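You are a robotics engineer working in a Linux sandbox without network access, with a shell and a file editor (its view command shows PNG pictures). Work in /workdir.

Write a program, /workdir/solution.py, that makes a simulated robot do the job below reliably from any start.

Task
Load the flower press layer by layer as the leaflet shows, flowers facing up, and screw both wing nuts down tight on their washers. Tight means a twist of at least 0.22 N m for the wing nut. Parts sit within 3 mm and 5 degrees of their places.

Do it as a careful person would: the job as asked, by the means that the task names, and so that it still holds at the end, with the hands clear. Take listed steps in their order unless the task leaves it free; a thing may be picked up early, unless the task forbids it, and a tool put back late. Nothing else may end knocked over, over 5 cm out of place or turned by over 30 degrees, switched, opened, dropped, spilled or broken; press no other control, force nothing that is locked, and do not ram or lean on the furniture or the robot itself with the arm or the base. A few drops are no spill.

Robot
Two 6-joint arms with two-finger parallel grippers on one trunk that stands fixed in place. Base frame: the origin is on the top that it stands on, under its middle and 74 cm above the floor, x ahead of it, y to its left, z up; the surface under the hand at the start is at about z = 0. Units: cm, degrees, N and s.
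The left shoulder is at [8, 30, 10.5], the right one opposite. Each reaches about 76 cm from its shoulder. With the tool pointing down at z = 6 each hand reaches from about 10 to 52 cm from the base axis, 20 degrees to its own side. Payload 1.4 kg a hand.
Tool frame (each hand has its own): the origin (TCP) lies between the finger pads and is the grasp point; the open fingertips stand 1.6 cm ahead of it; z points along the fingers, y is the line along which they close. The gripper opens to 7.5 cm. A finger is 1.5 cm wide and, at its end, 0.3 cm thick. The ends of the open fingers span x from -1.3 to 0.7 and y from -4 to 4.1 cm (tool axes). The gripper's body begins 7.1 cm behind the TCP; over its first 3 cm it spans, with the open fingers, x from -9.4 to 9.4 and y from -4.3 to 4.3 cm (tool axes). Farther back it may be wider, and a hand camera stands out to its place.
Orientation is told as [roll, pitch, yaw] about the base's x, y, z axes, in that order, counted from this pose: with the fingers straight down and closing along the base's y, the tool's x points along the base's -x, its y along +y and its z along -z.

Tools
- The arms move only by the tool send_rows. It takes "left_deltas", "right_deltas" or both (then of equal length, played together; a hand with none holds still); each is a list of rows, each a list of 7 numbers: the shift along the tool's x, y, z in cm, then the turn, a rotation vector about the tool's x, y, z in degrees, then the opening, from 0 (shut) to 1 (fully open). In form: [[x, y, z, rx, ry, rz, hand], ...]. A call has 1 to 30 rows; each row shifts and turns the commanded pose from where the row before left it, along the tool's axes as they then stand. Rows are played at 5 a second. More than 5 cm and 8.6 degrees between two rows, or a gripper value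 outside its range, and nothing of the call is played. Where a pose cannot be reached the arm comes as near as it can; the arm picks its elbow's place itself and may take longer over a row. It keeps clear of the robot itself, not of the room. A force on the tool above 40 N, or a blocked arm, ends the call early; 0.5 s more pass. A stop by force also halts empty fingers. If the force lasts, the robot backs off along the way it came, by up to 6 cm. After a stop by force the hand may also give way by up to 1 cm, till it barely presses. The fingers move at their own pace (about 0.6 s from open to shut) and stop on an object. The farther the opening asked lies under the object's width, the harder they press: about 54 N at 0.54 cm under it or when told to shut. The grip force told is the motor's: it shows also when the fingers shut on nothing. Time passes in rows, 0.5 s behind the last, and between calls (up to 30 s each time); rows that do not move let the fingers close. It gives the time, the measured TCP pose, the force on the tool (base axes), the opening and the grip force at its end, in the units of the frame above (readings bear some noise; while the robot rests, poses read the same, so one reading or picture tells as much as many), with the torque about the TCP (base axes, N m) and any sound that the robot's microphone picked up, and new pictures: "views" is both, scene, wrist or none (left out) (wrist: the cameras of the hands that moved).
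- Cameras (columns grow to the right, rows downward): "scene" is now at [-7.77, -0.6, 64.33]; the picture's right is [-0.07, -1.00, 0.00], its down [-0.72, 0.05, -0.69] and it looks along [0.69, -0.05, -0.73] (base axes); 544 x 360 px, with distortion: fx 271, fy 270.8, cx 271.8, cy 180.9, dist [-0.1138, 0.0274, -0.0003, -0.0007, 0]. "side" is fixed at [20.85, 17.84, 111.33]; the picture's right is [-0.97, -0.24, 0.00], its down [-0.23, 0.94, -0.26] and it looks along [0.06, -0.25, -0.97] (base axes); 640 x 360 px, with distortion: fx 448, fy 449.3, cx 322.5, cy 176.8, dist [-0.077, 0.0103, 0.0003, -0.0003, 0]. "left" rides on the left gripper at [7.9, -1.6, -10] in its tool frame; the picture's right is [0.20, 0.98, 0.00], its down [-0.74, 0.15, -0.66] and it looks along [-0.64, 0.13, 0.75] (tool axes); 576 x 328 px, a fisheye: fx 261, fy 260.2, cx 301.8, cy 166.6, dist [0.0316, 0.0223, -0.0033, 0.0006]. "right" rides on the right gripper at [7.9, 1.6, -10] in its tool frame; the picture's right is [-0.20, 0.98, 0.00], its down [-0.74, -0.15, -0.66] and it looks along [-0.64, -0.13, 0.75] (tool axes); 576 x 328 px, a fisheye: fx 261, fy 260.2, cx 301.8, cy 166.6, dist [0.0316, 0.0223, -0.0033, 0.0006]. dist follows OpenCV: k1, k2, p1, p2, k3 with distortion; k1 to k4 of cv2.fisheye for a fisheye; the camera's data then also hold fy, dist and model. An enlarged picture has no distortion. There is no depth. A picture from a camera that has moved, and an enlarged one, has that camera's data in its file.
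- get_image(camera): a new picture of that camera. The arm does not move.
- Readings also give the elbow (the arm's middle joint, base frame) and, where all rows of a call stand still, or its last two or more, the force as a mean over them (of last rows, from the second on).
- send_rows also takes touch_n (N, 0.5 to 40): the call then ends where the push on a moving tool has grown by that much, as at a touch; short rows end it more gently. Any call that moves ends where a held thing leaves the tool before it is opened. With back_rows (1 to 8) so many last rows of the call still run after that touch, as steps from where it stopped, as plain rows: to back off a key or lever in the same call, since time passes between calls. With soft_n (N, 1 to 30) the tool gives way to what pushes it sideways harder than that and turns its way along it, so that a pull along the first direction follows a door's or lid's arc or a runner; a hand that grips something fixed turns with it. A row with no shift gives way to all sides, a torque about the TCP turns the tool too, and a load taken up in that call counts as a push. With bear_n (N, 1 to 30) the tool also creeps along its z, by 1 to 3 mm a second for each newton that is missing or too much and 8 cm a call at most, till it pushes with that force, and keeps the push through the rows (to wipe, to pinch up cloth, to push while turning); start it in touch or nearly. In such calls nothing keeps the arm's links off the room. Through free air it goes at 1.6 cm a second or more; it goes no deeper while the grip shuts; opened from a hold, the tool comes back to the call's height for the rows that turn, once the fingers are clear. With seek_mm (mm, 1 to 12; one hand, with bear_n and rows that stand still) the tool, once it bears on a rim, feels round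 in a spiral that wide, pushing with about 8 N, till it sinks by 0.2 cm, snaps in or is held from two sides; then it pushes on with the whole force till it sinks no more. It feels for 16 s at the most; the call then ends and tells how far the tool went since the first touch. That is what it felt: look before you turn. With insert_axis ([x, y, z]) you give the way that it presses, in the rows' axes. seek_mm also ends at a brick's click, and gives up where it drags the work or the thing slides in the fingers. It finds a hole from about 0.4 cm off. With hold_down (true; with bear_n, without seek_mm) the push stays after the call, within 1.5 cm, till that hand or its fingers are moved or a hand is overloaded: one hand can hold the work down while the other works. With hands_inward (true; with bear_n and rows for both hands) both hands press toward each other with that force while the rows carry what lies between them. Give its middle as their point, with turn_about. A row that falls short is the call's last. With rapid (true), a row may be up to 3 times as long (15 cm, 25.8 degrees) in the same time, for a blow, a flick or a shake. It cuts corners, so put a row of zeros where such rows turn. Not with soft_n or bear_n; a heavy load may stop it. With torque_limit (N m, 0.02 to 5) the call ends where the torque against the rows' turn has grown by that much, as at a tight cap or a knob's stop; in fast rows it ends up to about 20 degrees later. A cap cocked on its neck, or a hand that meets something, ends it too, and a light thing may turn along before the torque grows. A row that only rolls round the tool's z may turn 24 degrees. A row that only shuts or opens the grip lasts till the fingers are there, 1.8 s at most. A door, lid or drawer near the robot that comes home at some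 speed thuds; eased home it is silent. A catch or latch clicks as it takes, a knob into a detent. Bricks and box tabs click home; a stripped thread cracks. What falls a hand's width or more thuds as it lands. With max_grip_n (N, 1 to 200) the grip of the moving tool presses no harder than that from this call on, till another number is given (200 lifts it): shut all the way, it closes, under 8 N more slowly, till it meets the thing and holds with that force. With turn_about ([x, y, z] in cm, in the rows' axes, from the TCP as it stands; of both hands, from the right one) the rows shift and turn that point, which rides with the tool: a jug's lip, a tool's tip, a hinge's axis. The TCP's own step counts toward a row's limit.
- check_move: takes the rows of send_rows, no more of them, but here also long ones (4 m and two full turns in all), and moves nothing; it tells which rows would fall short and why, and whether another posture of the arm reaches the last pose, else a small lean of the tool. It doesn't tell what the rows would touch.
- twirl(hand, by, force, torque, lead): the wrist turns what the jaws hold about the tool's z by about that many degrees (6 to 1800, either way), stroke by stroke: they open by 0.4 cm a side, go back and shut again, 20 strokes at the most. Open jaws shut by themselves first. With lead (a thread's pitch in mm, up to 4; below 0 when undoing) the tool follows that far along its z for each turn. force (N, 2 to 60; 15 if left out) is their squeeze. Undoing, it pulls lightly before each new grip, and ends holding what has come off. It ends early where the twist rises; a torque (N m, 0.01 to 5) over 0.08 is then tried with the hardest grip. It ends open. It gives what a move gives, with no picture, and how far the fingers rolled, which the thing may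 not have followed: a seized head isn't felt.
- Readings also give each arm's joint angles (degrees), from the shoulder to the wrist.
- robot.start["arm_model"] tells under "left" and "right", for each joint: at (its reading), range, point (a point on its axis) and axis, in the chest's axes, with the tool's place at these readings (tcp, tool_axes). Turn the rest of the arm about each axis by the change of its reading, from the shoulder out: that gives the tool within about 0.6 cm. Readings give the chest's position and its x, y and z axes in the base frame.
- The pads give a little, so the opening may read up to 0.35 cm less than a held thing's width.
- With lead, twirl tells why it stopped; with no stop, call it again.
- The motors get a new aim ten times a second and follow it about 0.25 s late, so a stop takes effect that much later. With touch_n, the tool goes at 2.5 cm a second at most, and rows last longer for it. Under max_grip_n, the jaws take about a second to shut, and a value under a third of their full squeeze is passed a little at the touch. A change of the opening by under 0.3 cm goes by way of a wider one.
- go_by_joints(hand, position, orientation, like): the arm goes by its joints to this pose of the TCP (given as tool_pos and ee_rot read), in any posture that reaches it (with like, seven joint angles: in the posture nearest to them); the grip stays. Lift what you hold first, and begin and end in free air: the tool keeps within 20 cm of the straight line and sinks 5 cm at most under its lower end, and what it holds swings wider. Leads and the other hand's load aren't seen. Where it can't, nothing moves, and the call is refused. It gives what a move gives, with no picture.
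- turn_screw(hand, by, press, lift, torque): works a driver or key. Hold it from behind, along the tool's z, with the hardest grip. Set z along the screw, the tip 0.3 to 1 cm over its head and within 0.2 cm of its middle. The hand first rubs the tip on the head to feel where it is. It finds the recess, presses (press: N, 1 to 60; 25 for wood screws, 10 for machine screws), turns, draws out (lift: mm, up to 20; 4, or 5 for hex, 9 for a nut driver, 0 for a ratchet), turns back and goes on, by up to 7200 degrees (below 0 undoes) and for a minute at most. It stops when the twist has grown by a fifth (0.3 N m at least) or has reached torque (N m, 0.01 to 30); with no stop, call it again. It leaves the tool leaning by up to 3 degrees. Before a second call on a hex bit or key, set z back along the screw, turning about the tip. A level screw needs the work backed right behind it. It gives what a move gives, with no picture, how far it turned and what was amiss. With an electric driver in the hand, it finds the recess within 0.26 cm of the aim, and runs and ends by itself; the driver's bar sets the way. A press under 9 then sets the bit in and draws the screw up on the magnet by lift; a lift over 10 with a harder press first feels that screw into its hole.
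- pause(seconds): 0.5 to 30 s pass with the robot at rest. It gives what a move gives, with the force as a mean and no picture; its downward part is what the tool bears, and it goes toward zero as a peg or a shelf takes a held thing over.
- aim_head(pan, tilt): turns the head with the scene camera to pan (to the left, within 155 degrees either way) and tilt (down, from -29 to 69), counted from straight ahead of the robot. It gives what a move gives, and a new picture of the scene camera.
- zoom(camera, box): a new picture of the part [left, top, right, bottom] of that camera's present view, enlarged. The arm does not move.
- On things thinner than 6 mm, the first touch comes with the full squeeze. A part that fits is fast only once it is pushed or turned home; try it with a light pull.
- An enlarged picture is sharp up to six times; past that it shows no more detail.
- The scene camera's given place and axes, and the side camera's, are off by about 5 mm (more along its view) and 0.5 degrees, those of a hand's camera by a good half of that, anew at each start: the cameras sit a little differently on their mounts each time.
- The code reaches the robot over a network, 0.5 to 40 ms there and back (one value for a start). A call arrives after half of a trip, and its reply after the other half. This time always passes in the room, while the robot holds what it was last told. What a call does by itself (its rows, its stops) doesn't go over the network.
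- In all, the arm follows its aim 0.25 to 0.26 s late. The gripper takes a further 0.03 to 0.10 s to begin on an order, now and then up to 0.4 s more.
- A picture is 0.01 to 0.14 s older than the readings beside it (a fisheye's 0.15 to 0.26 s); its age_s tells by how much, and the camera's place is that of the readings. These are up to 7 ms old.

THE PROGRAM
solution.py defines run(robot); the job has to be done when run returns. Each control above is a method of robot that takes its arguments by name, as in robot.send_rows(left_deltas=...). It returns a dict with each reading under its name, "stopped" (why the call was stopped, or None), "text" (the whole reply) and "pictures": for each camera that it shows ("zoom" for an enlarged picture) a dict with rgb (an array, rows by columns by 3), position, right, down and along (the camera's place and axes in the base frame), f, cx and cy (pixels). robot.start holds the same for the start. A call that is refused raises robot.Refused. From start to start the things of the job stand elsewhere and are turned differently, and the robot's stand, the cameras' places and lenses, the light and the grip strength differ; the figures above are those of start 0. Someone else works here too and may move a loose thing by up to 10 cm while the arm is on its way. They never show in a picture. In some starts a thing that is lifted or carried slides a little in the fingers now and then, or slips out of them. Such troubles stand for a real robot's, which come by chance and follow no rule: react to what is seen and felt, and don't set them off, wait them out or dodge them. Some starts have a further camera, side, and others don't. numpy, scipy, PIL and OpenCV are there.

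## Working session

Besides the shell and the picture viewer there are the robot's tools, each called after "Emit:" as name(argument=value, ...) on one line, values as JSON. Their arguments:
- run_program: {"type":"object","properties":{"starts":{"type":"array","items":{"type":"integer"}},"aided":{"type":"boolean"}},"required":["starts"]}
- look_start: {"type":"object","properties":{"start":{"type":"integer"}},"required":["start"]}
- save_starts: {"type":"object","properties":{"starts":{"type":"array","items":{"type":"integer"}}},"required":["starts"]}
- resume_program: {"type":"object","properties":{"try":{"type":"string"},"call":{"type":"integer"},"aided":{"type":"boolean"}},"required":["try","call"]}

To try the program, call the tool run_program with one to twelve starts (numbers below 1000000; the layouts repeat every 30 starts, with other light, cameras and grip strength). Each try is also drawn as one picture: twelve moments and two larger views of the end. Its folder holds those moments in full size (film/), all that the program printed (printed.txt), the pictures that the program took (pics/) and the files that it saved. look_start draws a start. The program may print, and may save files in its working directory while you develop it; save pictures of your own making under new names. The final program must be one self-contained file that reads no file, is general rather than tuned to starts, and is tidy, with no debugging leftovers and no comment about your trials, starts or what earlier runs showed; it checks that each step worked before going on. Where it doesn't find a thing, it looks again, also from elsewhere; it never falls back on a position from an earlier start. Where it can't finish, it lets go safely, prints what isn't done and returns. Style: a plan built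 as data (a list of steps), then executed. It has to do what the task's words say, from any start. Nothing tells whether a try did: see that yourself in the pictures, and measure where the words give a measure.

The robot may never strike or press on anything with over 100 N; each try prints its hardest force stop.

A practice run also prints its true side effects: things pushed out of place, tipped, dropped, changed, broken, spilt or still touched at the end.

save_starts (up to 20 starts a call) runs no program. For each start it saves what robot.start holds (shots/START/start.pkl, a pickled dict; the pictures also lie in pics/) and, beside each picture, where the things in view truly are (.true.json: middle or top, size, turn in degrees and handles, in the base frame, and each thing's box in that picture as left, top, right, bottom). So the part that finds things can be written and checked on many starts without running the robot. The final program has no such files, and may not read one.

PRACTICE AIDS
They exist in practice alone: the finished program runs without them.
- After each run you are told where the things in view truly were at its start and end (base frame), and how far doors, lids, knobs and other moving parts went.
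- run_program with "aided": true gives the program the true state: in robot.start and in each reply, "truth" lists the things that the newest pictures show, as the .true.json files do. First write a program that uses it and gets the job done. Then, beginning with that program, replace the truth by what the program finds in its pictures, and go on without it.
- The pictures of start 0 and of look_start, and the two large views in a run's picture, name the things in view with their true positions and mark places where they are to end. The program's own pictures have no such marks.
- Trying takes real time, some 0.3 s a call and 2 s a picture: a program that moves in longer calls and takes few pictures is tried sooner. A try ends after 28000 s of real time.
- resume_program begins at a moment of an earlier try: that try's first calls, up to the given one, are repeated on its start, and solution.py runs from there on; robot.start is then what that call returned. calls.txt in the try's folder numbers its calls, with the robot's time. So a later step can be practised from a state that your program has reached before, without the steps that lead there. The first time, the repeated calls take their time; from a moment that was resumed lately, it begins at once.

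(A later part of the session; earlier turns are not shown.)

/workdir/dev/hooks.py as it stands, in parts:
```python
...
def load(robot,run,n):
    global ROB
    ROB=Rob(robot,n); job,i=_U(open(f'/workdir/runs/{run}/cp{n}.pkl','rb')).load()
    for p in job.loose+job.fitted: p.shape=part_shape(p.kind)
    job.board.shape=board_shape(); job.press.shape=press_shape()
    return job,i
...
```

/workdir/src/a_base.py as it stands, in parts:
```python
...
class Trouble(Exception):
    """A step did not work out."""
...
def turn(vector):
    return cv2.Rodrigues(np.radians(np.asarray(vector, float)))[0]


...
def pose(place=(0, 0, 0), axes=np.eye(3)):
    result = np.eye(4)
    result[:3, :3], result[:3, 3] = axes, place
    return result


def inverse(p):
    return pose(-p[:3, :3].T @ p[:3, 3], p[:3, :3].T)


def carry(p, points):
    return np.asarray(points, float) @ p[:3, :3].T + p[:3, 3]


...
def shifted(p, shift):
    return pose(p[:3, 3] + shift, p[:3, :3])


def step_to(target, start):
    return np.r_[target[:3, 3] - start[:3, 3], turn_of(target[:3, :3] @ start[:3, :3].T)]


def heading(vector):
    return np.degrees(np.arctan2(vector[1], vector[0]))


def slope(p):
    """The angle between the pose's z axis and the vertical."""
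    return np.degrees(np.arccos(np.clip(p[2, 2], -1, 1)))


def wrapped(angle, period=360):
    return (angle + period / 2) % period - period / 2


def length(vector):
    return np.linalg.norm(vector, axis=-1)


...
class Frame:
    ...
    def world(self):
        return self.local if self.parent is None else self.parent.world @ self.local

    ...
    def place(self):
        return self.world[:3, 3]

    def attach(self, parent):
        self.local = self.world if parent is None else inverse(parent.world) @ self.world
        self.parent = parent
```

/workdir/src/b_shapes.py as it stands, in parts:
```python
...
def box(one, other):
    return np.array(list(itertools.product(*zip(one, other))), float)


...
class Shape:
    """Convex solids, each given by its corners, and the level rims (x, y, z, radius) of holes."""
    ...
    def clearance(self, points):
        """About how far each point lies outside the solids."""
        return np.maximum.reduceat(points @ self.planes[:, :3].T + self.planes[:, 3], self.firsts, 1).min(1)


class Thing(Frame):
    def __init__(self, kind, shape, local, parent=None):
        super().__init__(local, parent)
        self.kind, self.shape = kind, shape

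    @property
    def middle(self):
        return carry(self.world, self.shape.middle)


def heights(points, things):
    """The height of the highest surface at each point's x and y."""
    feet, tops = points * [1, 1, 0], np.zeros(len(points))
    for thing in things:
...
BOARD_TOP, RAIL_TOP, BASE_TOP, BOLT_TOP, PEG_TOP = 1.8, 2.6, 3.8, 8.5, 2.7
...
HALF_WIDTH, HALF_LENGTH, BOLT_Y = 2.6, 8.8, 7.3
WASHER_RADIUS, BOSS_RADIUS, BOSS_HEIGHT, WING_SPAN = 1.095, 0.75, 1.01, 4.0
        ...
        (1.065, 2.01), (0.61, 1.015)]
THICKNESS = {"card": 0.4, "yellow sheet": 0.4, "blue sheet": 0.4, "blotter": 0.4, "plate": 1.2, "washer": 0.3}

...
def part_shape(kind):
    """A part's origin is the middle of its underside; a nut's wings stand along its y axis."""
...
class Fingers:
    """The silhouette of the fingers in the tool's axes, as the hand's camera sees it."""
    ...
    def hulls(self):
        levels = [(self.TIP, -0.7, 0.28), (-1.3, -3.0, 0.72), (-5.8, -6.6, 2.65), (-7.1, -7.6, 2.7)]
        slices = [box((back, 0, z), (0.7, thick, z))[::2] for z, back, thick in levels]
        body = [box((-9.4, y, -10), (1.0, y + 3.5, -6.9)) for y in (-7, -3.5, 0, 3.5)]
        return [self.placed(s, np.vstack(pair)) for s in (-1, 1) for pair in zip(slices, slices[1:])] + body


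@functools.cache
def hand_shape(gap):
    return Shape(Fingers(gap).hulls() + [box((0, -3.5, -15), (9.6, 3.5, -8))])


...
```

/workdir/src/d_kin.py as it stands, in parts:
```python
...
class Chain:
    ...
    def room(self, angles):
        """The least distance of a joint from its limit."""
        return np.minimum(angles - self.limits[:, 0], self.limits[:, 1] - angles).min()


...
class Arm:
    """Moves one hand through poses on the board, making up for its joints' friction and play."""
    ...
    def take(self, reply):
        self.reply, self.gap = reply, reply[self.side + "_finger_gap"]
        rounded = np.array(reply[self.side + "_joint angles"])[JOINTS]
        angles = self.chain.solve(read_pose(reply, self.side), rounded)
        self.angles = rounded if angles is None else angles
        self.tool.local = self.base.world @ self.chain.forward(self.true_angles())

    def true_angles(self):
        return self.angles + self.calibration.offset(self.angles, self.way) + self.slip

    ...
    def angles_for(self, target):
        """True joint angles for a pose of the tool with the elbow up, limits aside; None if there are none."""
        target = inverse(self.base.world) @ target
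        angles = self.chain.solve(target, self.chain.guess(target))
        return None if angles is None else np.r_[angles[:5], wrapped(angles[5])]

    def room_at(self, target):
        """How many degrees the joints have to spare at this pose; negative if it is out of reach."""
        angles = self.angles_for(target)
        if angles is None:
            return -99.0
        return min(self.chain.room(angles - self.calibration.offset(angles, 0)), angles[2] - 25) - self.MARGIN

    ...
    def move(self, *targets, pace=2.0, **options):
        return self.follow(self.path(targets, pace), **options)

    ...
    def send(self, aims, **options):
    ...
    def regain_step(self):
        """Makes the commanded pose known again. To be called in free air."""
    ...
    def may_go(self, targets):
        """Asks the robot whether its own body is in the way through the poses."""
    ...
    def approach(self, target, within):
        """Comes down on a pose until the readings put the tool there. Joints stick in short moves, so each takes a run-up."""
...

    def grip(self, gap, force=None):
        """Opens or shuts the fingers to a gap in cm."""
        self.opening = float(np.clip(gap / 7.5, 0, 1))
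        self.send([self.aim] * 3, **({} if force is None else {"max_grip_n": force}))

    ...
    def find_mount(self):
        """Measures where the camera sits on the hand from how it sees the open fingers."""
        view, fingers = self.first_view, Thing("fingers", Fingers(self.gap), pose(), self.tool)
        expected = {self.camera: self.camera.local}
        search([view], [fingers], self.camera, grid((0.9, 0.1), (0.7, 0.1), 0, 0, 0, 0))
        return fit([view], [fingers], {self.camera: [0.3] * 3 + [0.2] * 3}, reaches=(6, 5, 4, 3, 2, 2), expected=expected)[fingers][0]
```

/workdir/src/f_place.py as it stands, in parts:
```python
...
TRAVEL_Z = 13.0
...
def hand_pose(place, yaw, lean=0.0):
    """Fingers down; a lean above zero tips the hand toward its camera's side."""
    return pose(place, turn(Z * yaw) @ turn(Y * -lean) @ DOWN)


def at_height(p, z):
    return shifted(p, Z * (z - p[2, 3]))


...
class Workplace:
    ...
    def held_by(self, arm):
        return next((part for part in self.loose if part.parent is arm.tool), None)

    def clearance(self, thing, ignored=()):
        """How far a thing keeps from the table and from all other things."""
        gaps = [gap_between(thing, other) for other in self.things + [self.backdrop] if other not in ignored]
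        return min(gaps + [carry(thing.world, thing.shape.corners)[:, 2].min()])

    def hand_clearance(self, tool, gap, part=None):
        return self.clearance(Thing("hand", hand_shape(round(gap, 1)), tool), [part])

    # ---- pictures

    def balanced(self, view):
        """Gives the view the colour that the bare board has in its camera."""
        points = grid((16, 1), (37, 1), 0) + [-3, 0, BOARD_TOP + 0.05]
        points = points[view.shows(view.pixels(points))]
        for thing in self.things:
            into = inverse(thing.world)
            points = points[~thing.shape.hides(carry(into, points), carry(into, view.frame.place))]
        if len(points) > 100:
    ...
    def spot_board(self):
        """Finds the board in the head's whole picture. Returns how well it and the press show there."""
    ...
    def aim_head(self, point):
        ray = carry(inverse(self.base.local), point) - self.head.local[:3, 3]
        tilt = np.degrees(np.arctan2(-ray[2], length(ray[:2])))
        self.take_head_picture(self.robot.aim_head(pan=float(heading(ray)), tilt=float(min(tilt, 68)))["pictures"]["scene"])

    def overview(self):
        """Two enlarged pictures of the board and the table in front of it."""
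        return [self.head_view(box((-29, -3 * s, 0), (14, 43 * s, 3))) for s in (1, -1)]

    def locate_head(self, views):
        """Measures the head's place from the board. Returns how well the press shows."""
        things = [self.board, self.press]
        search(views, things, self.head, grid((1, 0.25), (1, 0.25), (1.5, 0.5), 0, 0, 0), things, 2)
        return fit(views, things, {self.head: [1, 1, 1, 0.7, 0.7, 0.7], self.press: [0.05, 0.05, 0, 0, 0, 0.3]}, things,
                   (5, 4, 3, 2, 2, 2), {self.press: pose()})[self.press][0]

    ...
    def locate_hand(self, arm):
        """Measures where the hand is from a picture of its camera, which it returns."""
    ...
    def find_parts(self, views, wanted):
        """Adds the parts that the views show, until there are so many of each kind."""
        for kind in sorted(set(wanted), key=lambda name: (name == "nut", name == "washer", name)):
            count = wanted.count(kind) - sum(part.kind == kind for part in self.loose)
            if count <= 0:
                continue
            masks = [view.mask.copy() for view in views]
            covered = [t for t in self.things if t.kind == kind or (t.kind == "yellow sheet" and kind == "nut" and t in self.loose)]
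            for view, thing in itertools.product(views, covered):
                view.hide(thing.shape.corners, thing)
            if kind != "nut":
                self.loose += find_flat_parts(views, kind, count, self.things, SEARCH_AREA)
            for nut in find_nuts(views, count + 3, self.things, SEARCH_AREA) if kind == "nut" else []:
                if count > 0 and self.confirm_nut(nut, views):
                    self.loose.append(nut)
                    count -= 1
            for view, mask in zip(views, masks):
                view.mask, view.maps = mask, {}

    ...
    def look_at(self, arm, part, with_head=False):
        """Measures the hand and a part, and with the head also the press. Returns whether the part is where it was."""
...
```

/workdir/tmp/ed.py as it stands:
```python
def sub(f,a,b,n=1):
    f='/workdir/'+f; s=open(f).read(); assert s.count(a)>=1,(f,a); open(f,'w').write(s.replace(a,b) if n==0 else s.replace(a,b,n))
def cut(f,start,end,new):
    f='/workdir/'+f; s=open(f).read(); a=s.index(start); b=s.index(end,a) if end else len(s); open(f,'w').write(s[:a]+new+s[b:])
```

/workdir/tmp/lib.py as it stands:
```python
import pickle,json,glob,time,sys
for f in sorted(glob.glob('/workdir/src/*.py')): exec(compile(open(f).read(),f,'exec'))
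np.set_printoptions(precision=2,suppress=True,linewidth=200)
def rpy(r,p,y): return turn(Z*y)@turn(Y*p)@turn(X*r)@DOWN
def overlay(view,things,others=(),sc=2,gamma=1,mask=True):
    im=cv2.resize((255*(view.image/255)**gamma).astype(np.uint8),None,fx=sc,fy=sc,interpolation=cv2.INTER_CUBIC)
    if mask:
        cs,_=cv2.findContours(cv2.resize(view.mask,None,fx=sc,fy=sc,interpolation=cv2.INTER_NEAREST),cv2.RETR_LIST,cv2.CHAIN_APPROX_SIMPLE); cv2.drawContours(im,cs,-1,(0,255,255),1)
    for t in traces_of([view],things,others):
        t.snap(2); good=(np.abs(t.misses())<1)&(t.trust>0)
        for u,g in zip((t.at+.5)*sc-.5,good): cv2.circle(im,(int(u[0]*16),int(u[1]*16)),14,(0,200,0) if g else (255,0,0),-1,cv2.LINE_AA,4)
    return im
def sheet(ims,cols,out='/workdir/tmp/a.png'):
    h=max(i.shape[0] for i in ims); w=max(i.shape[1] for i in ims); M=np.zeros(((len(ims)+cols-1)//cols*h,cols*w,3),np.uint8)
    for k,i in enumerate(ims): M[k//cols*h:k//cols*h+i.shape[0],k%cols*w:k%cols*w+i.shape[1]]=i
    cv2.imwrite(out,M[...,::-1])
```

View /workdir/tmp/a.png

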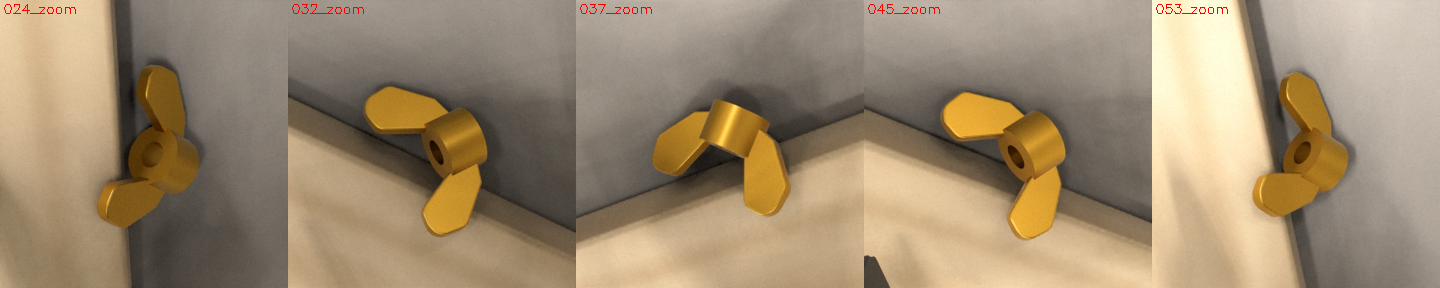

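```bash
cd /workdir && cp -r src src_bak1 && git init -q 2>/dev/null; cat > src/g_job.py <<'EOF'

# ---------------------------------------------------------------- handling things

Step = collections.namedtuple("Step", "action kind seat")
Grasp = collections.namedtuple("Grasp", "arm tool gap")
WIDTH = {"washer": 2 * WASHER_RADIUS, "nut": WING_SPAN}
SQUEEZE = {"washer": 30, "nut": 30}


def make_plan():
    """The leaflet's steps; a seat is the middle of the part's underside on the press."""
    plan, z = [], BASE_TOP
    for kind in ("card", "yellow sheet", "blotter", "card", "blue sheet", "blotter", "plate"):
        plan.append(Step("lay", kind, (0, 0, z)))
        z += THICKNESS[kind] - 0.01
    plan += [Step("lay", "washer", (0, y, z)) for y in (BOLT_Y, -BOLT_Y)]
    z += THICKNESS["washer"]
    plan += [Step(action, "nut", (0, y, z)) for action in ("screw_on", "tighten") for y in (BOLT_Y, -BOLT_Y)]
    return plan


def width_of(part):
    return WIDTH.get(part.kind, 2 * HALF_WIDTH)


def holes_of(part):
    return carry(part.world, [[0, 0, 0]] if part.kind in WIDTH else [[0, -BOLT_Y, 0], [0, BOLT_Y, 0]])


def apart(one, other):
    """How unlike two poses are, ten degrees counting as a centimetre."""
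    return length(step_to(one, other) * [1, 1, 1, 0.1, 0.1, 0.1])


class Handling(Workplace):
    """Moves the hands about, finds parts, picks them up and puts them down."""

    def __init__(self, robot, wanted):
        super().__init__(robot)
        self.wanted, self.grasp, self.failed = wanted, None, []

    # ---- getting about

    def route(self, arm, target):
        here = arm.tool.local
        step = step_to(target, here)
        if length(step[:2]) < 2.5 and length(step[3:]) < 12:
            return [target]
        return [at_height(p, max(TRAVEL_Z, p[2, 3])) for p in (here, target)] + [target]

    def travel(self, arm, target):
        if not arm.in_step:
            if arm.tool.place[2] < TRAVEL_Z - 1:
                arm.move(at_height(arm.tool.local, TRAVEL_Z))
            arm.regain_step()
        for other in self.arms:
            if other is not arm and length(other.tool.place - self.parking(other)[:3, 3]) > 3 and target[1, 3] * arm.sign < 34:
                self.park(other)
        arm.move(*self.route(arm, target), pace=2.5)
        self.check_hold(arm)
        if not arm.in_step:
            raise Trouble(f"the {arm.side} arm did not get through")

    def parking(self, arm):
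        """A pose out at the arm's own side, clear of the head's view of the board."""
        x, y, _ = carry(self.base.local, [35, 30 * arm.sign, 0])
        return hand_pose([min(x, -2), arm.sign * max(arm.sign * y, 36), TRAVEL_Z], 0)

    def park(self, arm):
        if length(arm.tool.place - self.parking(arm)[:3, 3]) > 1.5:
            self.travel(arm, self.parking(arm))

    def check_hold(self, arm):
        part = self.held_by(arm)
        if part and abs(arm.gap - width_of(part)) > 0.7:
            raise Trouble(f"the {part.kind} is no longer held as it was")

    def go(self, arm, target, within=0.1):
        if length(step_to(target, arm.tool.local) * [1, 1, 0.5, 0.1, 0.1, 0.1]) > 1:
            self.travel(arm, shifted(target, 1.5 * Z))
        arm.approach(target, within)
        self.check_hold(arm)

    # ---- looking around

    def prepare(self):
        self.spot_board()
        for arm in self.arms:
            arm.find_mount()
        for aside in (0, 12, -12):
            for arm in self.arms:
                self.park(arm)
            self.aim_head([-6, aside, BOARD_TOP])
            self.spot_board()
            views = self.overview()
            if self.locate_head(views) > 0.6:
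                self.find_parts([self.balanced(view) for view in views], self.wanted)
                return
        raise Trouble("the press was not found")

    def calibrate(self, arm):
        """Lets a hand that has not worked yet see where it truly is."""
        for x, y, lean in ((-4, 18, 20), (-7, 14, 10), (-2, 24, 25), (-8, 20, 0)):
            if len(arm.calibration.angles) == 0:
                self.travel(arm, hand_pose([x, y * arm.sign, TRAVEL_Z], -90 * arm.sign, lean))
                self.locate_hand(arm)
        if len(arm.calibration.angles) == 0:
            raise Trouble(f"the {arm.side} hand's camera does not recognise the board")

    def survey(self, kind):
        """Looks for the loose parts anew with the head and, while none of this kind shows, with the hands."""
        for arm in self.arms:
            self.park(arm)
        self.loose = []
        self.find_parts(self.overview(), self.wanted)
        for (x, y), arm in itertools.product(((-14, 8), (-14, 26), (2, 26), (2, 8), (-22, 14)), self.arms):
            target = hand_pose([x, y * arm.sign, TRAVEL_Z + 2], -70 * arm.sign, -10)
            if not any(part.kind == kind for part in self.loose) and arm.room_at(target) > -10:
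                self.calibrate(arm)
                self.travel(arm, target)
                self.find_parts([self.locate_hand(arm)], self.wanted)

    def choose(self, step):
        if not any(part.kind == step.kind for part in self.loose):
            self.survey(step.kind)
        parts = [part for part in self.loose if part.kind == step.kind]
        if not parts:
            raise Trouble(f"no {step.kind} was found")
        return min(parts, key=lambda part: length(part.place - step.seat) - part.place[2])

    # ---- picking up and putting down

    def best_grasp(self, part, options, so_far):
        """Of (cost, arm, tool's pose, pose it must also reach), the cheapest that is in reach and leaves the fingers room."""
        rated = []
        for cost, arm, tool, there in options:
            if so_far is None or arm is so_far.arm:
                cost += 0.05 * length(tool[:2, 3] - arm.shoulder[:2]) + (2 * apart(tool, so_far.tool) if so_far else 0)
                cost += sum(3 * np.exp(-apart(tool, old.tool) / 3) for old in self.failed if old.arm is arm)
                rated.append((cost, len(rated), arm, tool, there))
        barred = []
        for _, _, arm, tool, there in sorted(rated):
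            if any(other is arm and apart(tool, old) < 0.9 for other, old in barred):
                continue
            if min(arm.room_at(tool), arm.room_at(there)) < 0.5:
                barred.append((arm, tool))
                continue
            gaps = (gap for gap in width_of(part) + np.array([1.8, 0.9]) if self.hand_clearance(tool, gap, part) > 0.05)
            if (gap := next(gaps, None)) and self.hand_clearance(tool, width_of(part), part) > 0:
                if so_far or arm.may_go(self.route(arm, tool)):
                    return Grasp(arm, tool, gap)
                barred.append((arm, tool))
        raise Trouble(f"the {part.kind} cannot be taken where it lies")

    def pick(self, part, options):
        """Looks at a part from close by and takes it. options() gives the holds for it as it then lies."""
        self.grasp = self.best_grasp(part, options(), None)
        arm = self.grasp.arm
        self.calibrate(arm)
        for height in (3.5, 0.9, 0.9, 0.9):
            arm.opening = min(1.0, self.grasp.gap / 7.5)
            self.go(arm, shifted(self.grasp.tool, Z * height), 0.6 if height > 2 else 0.15)
            if not self.look_at(arm, part):
                raise Trouble(f"the {part.kind} is not where it was")
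            self.grasp = self.best_grasp(part, options(), self.grasp)
            if height < 1 and apart(shifted(self.grasp.tool, Z * height), arm.tool.local) < 0.8:
                break
        _, tool, gap = self.grasp
        arm.opening = min(1.0, gap / 7.5)
        touching = self.hand_clearance(shifted(tool, -0.15 * Z), gap, part) < 0
        arm.move(shifted(tool, -0.3 * touching * Z), pace=0.5, free=False)
        if abs(arm.tool.place[2] - tool[2, 3]) > 0.15:
            arm.move(shifted(tool, -0.3 * touching * Z), free=False)
        arm.grip(0, SQUEEZE.get(part.kind, 25))
        part.attach(arm.tool)
        part.local = shifted(part.local, -Y * carry(part.local, part.shape.middle)[1])
        self.check_hold(arm)
        return arm

    def look_in_hand(self, arm, part):
        self.check_hold(arm)
        if not self.look_at(arm, part, True):
            raise Trouble(f"the {part.kind} cannot be made out in the hand")

    def let_go(self, arm, part):
        part.attach(None)
        arm.grip(max(arm.gap, width_of(part)) + 1.5)

    def give_back(self, arm):
        """Puts what the hand holds down where it was taken, and lifts the empty hand clear."""
        part = self.held_by(arm)
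        if part:
            self.loose.remove(part)
            if arm.gap > 0.15 and self.grasp:
                self.travel(arm, shifted(self.grasp.tool, 2 * Z))
                arm.move(shifted(self.grasp.tool, 0.2 * Z), pace=0.5, free=False)
            self.let_go(arm, part)
        self.travel(arm, at_height(arm.tool.local, max(TRAVEL_Z, arm.tool.place[2])))
EOF
cat > src/h_job.py <<'EOF'


# ---------------------------------------------------------------- the job

TIGHT = 0.5
TRIES = 7


def flat_holds(part):
    """Ways to hold a strip or a washer: the tool's pose on it, and how much worse than the best it is."""
    level = part.world
    if part.kind == "washer":
        level = pose(level[:3, 3], turn(np.degrees(np.cross(Z, level[:3, 2]))))
        ways = [(yaw, 0, 0, 0) for yaw in range(-165, 181, 15)]
    else:
        ways = [(yaw, lean, np.sign(-yaw) * offset, abs(lean - 20) / 10 + abs(offset - 2.5) / 2)
                for yaw in (-90, 90) for lean in (20, 10, 0) for offset in (2.5, 1, -1, 4)]
    deepest = {"washer": 0.35, "plate": 0.0}.get(part.kind, 0.55)
    for (yaw, lean, offset, cost), depth in itertools.product(ways, (deepest, 0.2, -0.08)):
        tip = Fingers.TIP * np.cos(np.radians(lean)) + 0.7 * np.sin(np.radians(lean))
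        yield level @ hand_pose([0, offset, tip - depth], yaw, lean), cost + 6 * abs(deepest - depth)


def wing_holds(nut):
    """Ways to hold a nut by the tips of its wings, with the fingers no lower than the nut."""
    tips, span = carry(nut.world, WING_TIPS), nut.world[:3, 1]
    floor, roll = carry(nut.world, nut.shape.corners)[:, 2].min(), np.degrees(np.arcsin(span[2]))
    fingers = np.vstack(Fingers(WING_SPAN + 0.9).hulls())
    for share, flip, lean in itertools.product((1, 0.5, 0) if abs(roll) > 6 else (0,), (0, 180), range(-45, 46, 5)):
        centred = pose(tips.mean(0), turn(Z * (heading(span) - 90)) @ turn(X * share * roll)) @ hand_pose([0, 0, 0], flip, lean)
        for across in (0, 0.3, -0.3, 0.6):
            tool = centred @ pose([across, 0, WING_GRIP - Fingers.TIP])
            tool = shifted(tool, Z * max(0, floor + 0.1 - carry(tool, fingers)[:, 2].min()))
            x, _, z = carry(inverse(tool), tips).T
            on_pad = np.min([Fingers.TIP - z, 0.62 - x, 0.78 * (x + 0.7) + 0.63 * (Fingers.TIP - z)]) + 0.15
            if on_pad > 0.12:
                yield tool, 1 / on_pad + abs(across) + ((1 - share) * roll / 14) ** 2


def askew(nut, tool):
    """The angle between the nut's axis and the hand's."""
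    return 180 - slope(inverse(tool) @ nut.world)


class Job(Handling):
    """Carries out the steps of a plan."""

    def __init__(self, robot, plan):
        super().__init__(robot, [step.kind for step in plan if step.action != "tighten"])
        self.remaining = list(plan)

    def execute(self):
        self.prepare()
        while self.remaining:
            self.attempt(self.remaining[0])
            self.remaining.pop(0)

    def attempt(self, step):
        for tried in range(TRIES):
            try:
                if tried:
                    self.recover()
                self.grasp = None
                return getattr(self, step.action)(step)
            except (Trouble, self.robot.Refused) as trouble:
                print(f"{step.action} {step.kind}: {trouble}")
        raise Trouble(f"gave up after {TRIES} tries")

    def recover(self):
        """Empties the hands and forgets where the loose parts lie."""
        self.failed += [self.grasp] if self.grasp else []
        for arm in self.arms:
            self.give_back(arm)
        self.loose = []

    def stand_clear(self):
        for arm in self.arms:
            try:
                self.give_back(arm)
                self.park(arm)
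            except (Trouble, self.robot.Refused) as trouble:
                print(f"The {arm.side} hand could not be parked: {trouble}")

    # ---- putting parts on the bolts

    def seat_of(self, step, part_axes):
        """The seat's pose, turned about the bolt no more than need be."""
        yaw = heading(part_axes[:, 0])
        return self.press.world @ pose(step.seat, turn(Z * (yaw if step.kind in WIDTH else 180 * round(yaw / 180))))

    def off_seat(self, part, step):
        """How far the part's middle lies beside its seat, and how far above it."""
        off = carry(inverse(self.press.world), part.place) - step.seat
        return length(off[:2]), off[2]

    def off_bolts(self, part):
        """How far the part's worse hole is from a bolt's axis, and how far above the bolt's top."""
        holes = carry(inverse(self.press.world), holes_of(part))
        return np.hypot(holes[:, 0], np.abs(holes[:, 1]) - BOLT_Y).max(), holes[:, 2].max() - BOLT_TOP

    def placing(self, arm, step, in_hand, z, yaw=None):
        """The tool's pose that holds a part over its seat with the underside at a height."""
        if step.kind in WIDTH:
            if yaw is None:
                yaw = arm.bearing(step.seat) + 90 if step.kind == "nut" else 45 * arm.sign
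            axes = turn(Z * (yaw - heading(in_hand[1, :3]) + 90))
        else:
            axes = turn(Z * (0 if in_hand[0, 1] * arm.sign > 0 else 180))
        return at_height(self.seat_of(step, axes), z) @ inverse(in_hand)

    def line_up(self, arm, part, step):
        for height in (1.5, 0.45, 0.45, 0.45):
            self.go(arm, self.placing(arm, step, part.local, BOLT_TOP + height), 0.08 if height < 1 else 0.4)
            self.look_in_hand(arm, part)
            if height < 1 and self.off_bolts(part)[0] < (0.06 if part.kind in WIDTH else 0.1):
                return

    def thread(self, arm, part, step, depth, enough):
        """Lowers a part's holes by some depth over the tops of the bolts, until they have sunk enough."""
        for _ in range(5):
            self.line_up(arm, part, step)
            arm.move(self.placing(arm, step, part.local, BOLT_TOP - depth), pace=0.2, free=False)
            self.look_in_hand(arm, part)
            aside, above = self.off_bolts(part)
            if aside < (0.13 if part.kind == "nut" else 0.25) and above < -enough:
                return
            arm.move(shifted(arm.tool.local, Z * 1.5), pace=0.5)
        raise Trouble(f"the {part.kind} does not go over the bolt")

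    def accept(self, part, step):
        """Takes a part as fitted if it has been seen in its place."""
        aside, above = self.off_seat(part, step)
        if aside > 0.25 or abs(above) > 0.2 or slope(part.world) > (6 if part.kind in WIDTH else 3):
            return False
        self.loose.remove(part)
        self.wanted.remove(part.kind)
        self.fitted.append(part)
        part.local = at_height(pose(part.place, turn(Z * heading(part.world[:3, 0]))), step.seat[2])
        part.attach(self.press)
        return True

    # ---- strips and washers

    def flat_options(self, part, step):
        for (tool, cost), arm in itertools.product(flat_holds(part), self.arms):
            there = self.placing(arm, step, inverse(tool) @ part.world, BOLT_TOP + 1)
            yield cost + length(step_to(there, tool)[3:]) / 30, arm, tool, there

    def lay(self, step):
        part = self.choose(step)
        if self.off_seat(part, step)[0] < 0.8:
            _, arm, tool, _ = min(self.flat_options(part, step), key=lambda option: option[0] + 9 * (option[1].room_at(option[2]) < 0))
            self.calibrate(arm)
            self.travel(arm, at_height(tool, BOLT_TOP + 3.5))
            if self.look_at(arm, part, True) and self.accept(part, step):
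                return
        arm = self.pick(part, lambda: self.flat_options(part, step))

        def lowest():
            tips = carry(inverse(part.local), Fingers(width_of(part)).hulls()[0])[:, 2].min()
            return step.seat[2] + max(0, -tips) + 0.15

        depth = min(1.0, BOLT_TOP - lowest())
        self.thread(arm, part, step, depth, 0.35 * depth)
        arm.move(self.placing(arm, step, part.local, lowest()), pace=0.4, free=False)
        self.let_go(arm, part)
        arm.move(at_height(arm.tool.local, BOLT_TOP + 3.5), pace=1)
        part.local = self.seat_of(step, part.world[:3, :3])
        if not (self.look_at(arm, part, True) and self.accept(part, step)):
            raise Trouble(f"the {part.kind} does not lie in its place")

    # ---- standing a nut up

    def nut_options(self, nut, turner):
        """A hold along the nut's axis by the arm that is to turn it is best; next, one from which it can be stood up."""
        for (tool, cost), arm in itertools.product(wing_holds(nut), self.arms):
            angle = askew(nut, tool)
            if angle > 12 or arm is not turner:
                cost += 6 + np.clip(angle - 80, 0, 20) / 3 + (180 - slope(tool)) / 30
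            yield cost + angle / (4 if angle <= 12 else 25), arm, tool, tool

    def plan_rest(self, arm, nut, turner):
        """A pose to let the nut go in: so that it stands up, or else so that it lies with its wings toward the arm."""
        plate = next(part for part in self.fitted if part.kind == "plate").place[2] + THICKNESS["plate"]
        spots = [(x, y, BOARD_TOP) for x in (-7, -15.5) for y in (-13, -6, 0, 6, 13)] + [(0, y, plate) for y in (-3, -1.5, 0, 1.5, 3)]
        into_hand, options = inverse(nut.local), []
        for spot, yaw, tilt in itertools.product(spots, range(0, 360, 15), (0, 8, -8, 16, -16, 24, -24, 30, -30, 116, -116)):
            axes = turn(Z * yaw) @ turn(Y * tilt)
            rest = pose(spot - Z * (nut.shape.corners @ axes[2]).min(), axes)
            lean = 180 - slope(rest @ into_hand)
            cost = (lean / 35) ** 2 + max(0, length((spot - turner.shoulder)[:2]) - 35) / 3 + (spot[2] == plate)
            if abs(tilt) < 90:
                cost += (tilt / 13) ** 2
            else:
                cost += 20 + abs(wrapped(heading(-axes[:, 2]) - arm.bearing(spot))) / 10 + 20 * (spot[2] == plate)
            if lean < (75 if spot[2] == plate else 55):
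                options.append((cost, len(options), rest))
        for _, _, rest in sorted(options):
            tool = rest @ into_hand
            lying = Thing("nut", nut.shape, shifted(rest, 1.2 * Z))
            if arm.room_at(tool) > 2 and self.clearance(lying, [nut]) > 0.9:
                if self.hand_clearance(tool, WING_SPAN + 1.8, nut) > 0.15 and self.body_clearance(tool) > 1:
                    if arm.may_go(self.route(arm, tool)):
                        return rest
        raise Trouble("there is no place to stand the nut up")

    def stand_up(self, arm, nut, turner):
        """Sets the held nut down so that the arm that is to turn it can take it along its axis."""
        self.travel(arm, shifted(arm.tool.local, 3 * Z))
        self.look_in_hand(arm, nut)
        rest = self.plan_rest(arm, nut, turner)
        for height in (3, 0.8):
            self.go(arm, shifted(rest, Z * height) @ inverse(nut.local), 0.5 if height > 1 else 0.2)
            self.look_in_hand(arm, nut)
        arm.move(shifted(rest, -0.2 * Z) @ inverse(nut.local), pace=0.3, free=False)
        self.let_go(arm, nut)
        arm.move(shifted(arm.tool.local, 4 * Z), pace=1)
        if slope(rest) < 90:
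            foot = carry(rest, nut.shape.corners)[:, 2].min()
            nut.local = at_height(pose(rest[:3, 3], turn(Z * (heading(rest[:3, 1]) - 90))), foot)

    def fetch_nut(self, nut, turner):
        """Ends with the nut in the hand that is to turn it, held along its axis."""
        for _ in range(5):
            for arm in self.arms:
                self.park(arm)
            arm = self.pick(nut, lambda: self.nut_options(nut, turner))
            if arm is turner and askew(nut, arm.tool.local) < 15:
                return
            self.stand_up(arm, nut, turner)
        raise Trouble("the nut does not stand up")

    # ---- turning a nut

    def turner(self, step):
        return min(self.arms, key=lambda arm: length(arm.shoulder - step.seat))

    def wrench(self, step, z, yaw):
        """The tool's pose on a nut whose underside is at a height on the step's bolt."""
        return self.press.world @ hand_pose([*step.seat[:2], z + WING_TIPS[0, 2] - WING_GRIP + Fingers.TIP], yaw)

    def take_wings(self, arm, nut, step, look):
        """Brings the open hand round a nut on its bolt, wound back as far as may be, and grips. Returns the hand's yaw."""
        def yaw():
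            middle = arm.bearing(step.seat) + 20
            return middle + wrapped(heading(nut.world[:3, 0]) - middle, 180)

        def look_on_bolt():
            if not self.look_at(arm, nut, True) or self.off_seat(nut, step)[0] > 0.4 or slope(nut.world) > 12:
                raise Trouble("the nut does not sit on its bolt")

        arm.opening = (WING_SPAN + 1.6) / 7.5
        if arm.in_step and length(arm.tool.place - self.wrench(step, nut.place[2], 0)[:3, 3]) < 1:
            arm.move(self.wrench(step, nut.place[2], yaw()), pace=1.5)
            if look:
                look_on_bolt()
        else:
            self.calibrate(arm)
            self.travel(arm, self.wrench(step, nut.place[2] + 2.5, yaw()))
            look_on_bolt()
        for _ in range(2):
            if apart(arm.tool.local, self.wrench(step, nut.place[2], yaw())) > 0.9 or self.off_axis(arm, step) > 0.2:
                self.go(arm, self.wrench(step, nut.place[2], yaw()), 0.15)
                look_on_bolt()
        start = heading(arm.tool.local[:3, 1]) - 90
        arm.grip(0, 200)
        if abs(arm.gap - WING_SPAN + 0.15) > 0.25:
            arm.grip(WING_SPAN + 1.6)
            raise Trouble("the fingers did not meet the nut's wings")
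        return yaw() + wrapped(start - yaw())

    def off_axis(self, arm, step):
        return length((arm.tool.place - carry(self.press.world, step.seat))[:2])

    def screw_on(self, step):
        arm, nut = self.turner(step), self.choose(step)
        end = arm.bearing(step.seat) - 90
        if self.off_seat(nut, step)[0] > 0.4 or slope(nut.world) > 12:
            self.fetch_nut(nut, arm)
            self.thread(arm, nut, step, 0.6, 0.05)
            arm.move(self.placing(arm, step, nut.local, BOLT_TOP - 0.7, end), pace=1.4, free=False, torque_limit=0.15)
            self.let_go(arm, nut)
            nut.local = at_height(self.seat_of(step, nut.world[:3, :3]), BOLT_TOP - 0.25)
        self.grasp, stops = None, 0
        for stroke in range(30):
            start = self.take_wings(arm, nut, step, stroke % 3 == 0)
            stopped = arm.move(self.wrench(step, nut.place[2] - 0.2, end), pace=1.5, free=False, torque_limit=0.15)["stopped"]
            yaw = end + wrapped(heading(arm.tool.local[:3, 1]) - 90 - end - 90) + 90
            nut.local = at_height(self.seat_of(step, turn(Z * yaw)), nut.place[2] - PITCH * (start - yaw) / 360)
            arm.grip(WING_SPAN + 1.6)
            if stopped:
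                arm.move(shifted(arm.tool.local, 2.5 * Z), pace=1)
                if self.look_at(arm, nut, True) and self.accept(nut, step):
                    return
                if (stops := stops + 1) > 3:
                    break
        raise Trouble("the nut does not run down to its washer")

    def tighten(self, step):
        """Turns on in small steps until the wrist's torque, which includes its friction, is well above the twist asked."""
        arm = self.turner(step)
        nut = min((part for part in self.fitted if part.kind == "nut"), key=lambda part: self.off_seat(part, step)[0])
        end = arm.bearing(step.seat) - 112
        for _ in range(6):
            yaw, twists = self.take_wings(arm, nut, step, True), [0, 0]
            while yaw > end and min(twists[-2:]) < TIGHT and arm.gap > WING_SPAN - 0.4 and arm.in_step:
                yaw -= 3 if twists[-1] > 0.3 else 6
                twists.append(arm.move(self.wrench(step, nut.place[2], yaw), free=False)[arm.side + "_torque"][2])
            yaw = heading(arm.tool.local[:3, 1]) - 90
            arm.ease()
            arm.grip(WING_SPAN + 1.6)
            nut.local = pose(nut.local[:3, 3], turn(Z * yaw))
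            if min(twists[-2:]) >= TIGHT:
                arm.move(at_height(arm.tool.local, TRAVEL_Z), pace=1)
                return
        raise Trouble("the nut does not get tight")


def run(robot):
    plan = make_plan()
    job = Job(robot, plan)
    try:
        job.execute()
    except (Trouble, robot.Refused) as trouble:
        print(f"Stopped: {trouble}. Not done:", ", ".join(f"{step.action} {step.kind}" for step in job.remaining))
    finally:
        job.stand_clear()
EOF
python3 - <<'EOF'
exec(open('/workdir/tmp/ed.py').read())
sub('src/b_shapes.py','THICKNESS = {','WING_TIPS, WING_GRIP, PITCH = np.array([[0, -1.97, 1.57], [0, 1.97, 1.57]]), 0.87, 0.1\nTHICKNESS = {')
sub('src/d_kin.py','''    def true_angles(self):''','''    @property
    def shoulder(self):
        return carry(self.base.world, self.chain.points[0])

    def bearing(self, point):
        return heading(point - self.shoulder)

    def true_angles(self):''')
sub('src/d_kin.py','''    def grip(self, gap''','''    def ease(self):
        """Takes the twist off the last joint."""
        self.send([np.r_[self.aim[:5], self.angles[5]]] * 3)

    def grip(self, gap''')
sub('src/f_place.py','''    # ---- pictures
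''','''    def body_clearance(self, tool):
        return self.clearance(Thing("hand", hand_shape(), tool), self.loose)

    # ---- pictures
''')
sub('src/b_shapes.py','''def hand_shape(gap):
    return Shape(Fingers(gap).hulls() + [box((0, -3.5, -15), (9.6, 3.5, -8))])''','''def hand_shape(gap=None):
    """The hand with its camera; given no gap, without the fingers."""
    return Shape(Fingers(gap or 0).hulls()[4 * (gap is None):] + [box((0, -3.5, -15), (9.6, 3.5, -8))])''')
sub('src/f_place.py','''            covered = [t for t in self.things if t.kind == kind or (t.kind == "yellow sheet" and kind == "nut" and t in self.loose)]''','''            buried = [part for part in self.fitted if part.shape.radius > 5][:-1]
            covered = [t for t in self.things if t.kind in (kind, "yellow sheet" if kind == "nut" else kind) and t not in buried]''')
EOF
cat > tmp/p1.py <<'EOF'
exec(open('tmp/lib.py').read())
class R:
    Refused=KeyError
    def __init__(s,n): s.start=pickle.load(open(f'/workdir/shots/{n}/start.pkl','rb'))
Arm.may_go=lambda s,t: True
def mk(n):
    job=Job(R(n),make_plan()); f=sorted(glob.glob(f'/workdir/shots/{n}/pics/*scene.true.json'))[0]
    T=json.load(open(f)); T=T if isinstance(T,list) else T.get('things',T)
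    c=np.array([t for t in T if t['name']=='press base'][0]['centre'])*[1,1,0]; job.base.local=pose(-c)
    for a in job.arms: a.take(a.reply)
    for st in make_plan()[:9]: job.fitted.append(Thing(st.kind,part_shape(st.kind),pose(st.seat),job.press))
    return job,[t for t in T if t['name']=='wing nut'],c
def nutpose(t,c,sg=1):
    axes=turn(Z*(t['yaw']-90))@turn(Y*sg*t['tilt'])@turn(Z*(16 if t['tilt']==90 else 0)); sh=part_shape('nut')
    p=pose(np.array(t['centre'])-c-axes@sh.middle,axes); return shifted(p,Z*((1.8 if t['centre'][2]>2.5 else 0)-carry(p,sh.corners)[:,2].min()))
def desc(a,tool): return f"{a.side[0]} lean {180-slope(tool):.0f} j{a.angles_for(tool).round()}"
if __name__=='__main__':
  for n in map(int,sys.argv[1:]):
    job,N,c=mk(n)
    for t in N:
      for sg in ((1,-1) if t['tilt'] else (1,)):
        nut=Thing('nut',part_shape('nut'),nutpose(t,c,sg)); job.loose=[nut]
        if t['tilt']==61: nut.local=pickle.load(open('tmp/nuts.pkl','rb'))[4][1] if 0 else nut.local
        st=make_plan()[9 if nut.place[1]>0 else 10]; tu=job.turner(st); out=f"{n} tilt {t['tilt']} {tu.side[0]}:"; t0=time.time()
        try:
          for k in range(4):
            g=job.best_grasp(nut,job.nut_options(nut,tu),None); out+=f" | {desc(g.arm,g.tool)} askew {askew(nut,g.tool):.0f} tips {carry(inverse(g.tool)@nut.world,WING_TIPS)[:,[0,2]].ravel()} gap {g.gap}"
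            if g.arm is tu and askew(nut,g.tool)<15: break
            g.arm.tool.local=g.tool; nut.attach(g.arm.tool); rest=job.plan_rest(g.arm,nut,tu); out+=f"\n      rest {rest[:3,3]} tilt {slope(rest):.0f} {desc(g.arm,rest@inverse(nut.local))}"
            nut.attach(None); nut.local=rest if slope(rest)>90 else at_height(pose(rest[:3,3],turn(Z*(heading(rest[:3,1])-90))),carry(rest,nut.shape.corners)[:,2].min())
        except Trouble as e: out+=' TROUBLE '+str(e)
        if t['tilt'] or '\n' in out or 'TROUBLE' in out or 'askew 0' not in out: print(out,round(time.time()-t0,1))
EOF
timeout 560 python3 tmp/p1.py $(seq 0 29)
```

```text
1 tilt 90 r: TROUBLE the nut cannot be taken where it lies 1.4
1 tilt 90 r: TROUBLE the nut cannot be taken where it lies 1.4
2 tilt 0 r: | r lean 5 j[ 40.   7. 118.  58.  94. -59.] askew 5 tips [-0.6   0.68 -0.6   0.68] gap 5.8 0.3
3 tilt 90 l: | l lean 40 j[103.  24. 119.  50. 128. -70.] askew 50 tips [-0.65  1.46  0.05  0.62] gap 5.8
      rest [-7.  13.   1.9] tilt 8 l lean 42 j[ 50.  -8. 138.  18. 120.  42.] | l lean 0 j[ 34.  18. 103.  59.  90.  49.] askew 0 tips [-0.3   0.68 -0.3   0.68] gap 5.8 0.4
3 tilt 90 l: | l lean 20 j[ 57.  24. 106.  60.  73.  59.] askew 70 tips [-0.22  0.46 -0.59  1.48] gap 5.8
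      rest [-15.5    6.     2.11] tilt 24 l lean 47 j[ 61. -17. 150.   0.  98.  16.] | l lean 0 j[ 56.  20. 101.  59.  90.  26.] askew 0 tips [-0.3   0.68 -0.3   0.68] gap 5.8 1.4
7 tilt 116 r: | l lean 35 j[ 73.  45.  68.  63.  55. -83.] askew 81 tips [0.45 1.32 0.45 1.32] gap 5.8
      rest [ 0.   -3.    8.46] tilt 116 l lean 35 j[ 42.  27.  81.  47.  65. -42.] | l lean 45 j[ 39.  22.  93.  33.  57. -41.] askew 71 tips [0.4  1.38 0.4  1.38] gap 5.8
      rest [-15.5  -13.     2.11] tilt 24 l lean 47 j[ 90.  49.  73.  58. 137. -90.] | r lean 0 j[ 35.  -3. 127.  56.  90.  35.] askew 0 tips [-0.3   0.68 -0.3   0.68] gap 5.8 6.3
7 tilt 116 r: | r lean 40 j[131. -21. 165.  50. 128. -68.] askew 76 tips [-0.51  1.28 -0.51  1.28] gap 5.8
      rest [-15.5  -13.     2.11] tilt 24 r lean 52 j[ 72.  -4. 136.  62. 140. 109.] | r lean 0 j[ 31.  -6. 130.  56.  90.  61.] askew 0 tips [-0.3   0.68 -0.3   0.68] gap 5.8 0.4
11 tilt 116 l: | r lean 35 j[  69.   38.   79.   75.   57. -112.] askew 81 tips [0.45 1.32 0.45 1.32] gap 5.8
      rest [0.   3.   8.46] tilt 116 r lean 35 j[ 35.  19.  92.  47.  62. -49.] | r lean 45 j[ 31.  15. 101.  36.  53. -49.] askew 71 tips [0.4  1.38 0.4  1.38] gap 5.8
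      rest [-15.5    6.     2.11] tilt 24 r lean 47 j[ 90.  24. 116.  40. 137. -90.] | l lean 0 j[ 53.  17. 105.  59.  90.  53.] askew 0 tips [-0.3   0.68 -0.3   0.68] gap 5.8 4.9
11 tilt 116 l: | l lean 40 j[109.   7. 142.  44. 128. -70.] askew 76 tips [-0.51  1.28 -0.51  1.28] gap 5.8
      rest [-15.5    6.     2.11] tilt 24 l lean 52 j[ 67. -18. 154.  -5. 107.  14.] | l lean 0 j[ 58.  20. 100.  60.  90.  13.] askew 0 tips [-0.3   0.68 -0.3   0.68] gap 5.8 0.4
12 tilt 116 l: | l lean 45 j[ 82. -50. 166.  25. 114.  27.] askew 71 tips [0.4  1.38 0.4  1.38] gap 5.8
      rest [-15.5    6.     2.11] tilt 24 l lean 47 j[ 90.  13. 132.  35. 137. -91.] | l lean 0 j[ 53.  17. 105.  58.  90.  53.] askew 0 tips [-0.3   0.68 -0.3   0.68] gap 5.8 0.9
12 tilt 116 l: | r lean 35 j[ 71.  26.  99.  37.  59. -59.] askew 81 tips [0.45 1.32 0.45 1.32] gap 4.9
      rest [0.   3.   8.46] tilt 116 r lean 35 j[ 35.  19.  92.  47.  62. -49.] | r lean 45 j[ 31.  15. 101.  36.  53. -49.] askew 71 tips [0.4  1.38 0.4  1.38] gap 5.8
      rest [-15.5    6.     2.11] tilt 24 r lean 47 j[ 87.  46.  81.  79. 131. -53.] | l lean 0 j[ 56.  20. 101.  59.  90.  26.] askew 0 tips [-0.3   0.68 -0.3   0.68] gap 5.8 4.6
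13 tilt 116 r: | l lean 35 j[ 73.  34.  86.  49.  56. -71.] askew 81 tips [0.45 1.32 0.45 1.32] gap 5.8
      rest [ 0.   -3.    8.46] tilt 116 l lean 35 j[ 42.  27.  81.  47.  65. -42.] | l lean 45 j[ 39.  22.  93.  33.  57. -41.] askew 71 tips [0.4  1.38 0.4  1.38] gap 5.8
      rest [-15.5  -13.     2.11] tilt 24 l lean 47 j[ 90.  49.  73.  58. 137. -90.] | r lean 0 j[ 35.  -2. 127.  56.  90.  35.] askew 0 tips [-0.3   0.68 -0.3   0.68] gap 5.8 5.5
13 tilt 116 r: | r lean 40 j[127. -29. 168.  44. 130. -85.] askew 76 tips [-0.51  1.28 -0.51  1.28] gap 5.8
      rest [-15.5  -13.     2.11] tilt 24 r lean 52 j[ 72.  -4. 136.  62. 140. 109.] | r lean 0 j[ 31.  -6. 130.  56.  90.  61.] askew 0 tips [-0.3   0.68 -0.3   0.68] gap 5.8 0.5
19 tilt 61 r: TROUBLE the nut cannot be taken where it lies 1.5
19 tilt 61 r: TROUBLE the nut cannot be taken where it lies 1.6
20 tilt 90 l: TROUBLE the nut cannot be taken where it lies 1.3
20 tilt 90 l: | l lean 40 j[ 93.  37. 100.  74. 118. -39.] askew 50 tips [ 0.05  0.62 -0.65  1.46] gap 5.8
      rest [-7.  13.   1.9] tilt 8 l lean 42 j[  24.   17.  108.   64.   48. -100.] | l lean 0 j[ 46.  17. 105.  58.  90. -59.] askew 0 tips [-0.3   0.68 -0.3   0.68] gap 5.8 0.3
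22 tilt 0 l: | l lean 5 j[ 62.   1. 127.  48.  93.  38.] askew 5 tips [-0.6   0.68 -0.6   0.68] gap 4.9 0.1
24 tilt 0 r: TROUBLE the nut cannot be taken where it lies 1.4
25 tilt 0 r: TROUBLE the nut cannot be taken where it lies 1.8
27 tilt 0 l: TROUBLE the nut cannot be taken where it lies 1.0
```

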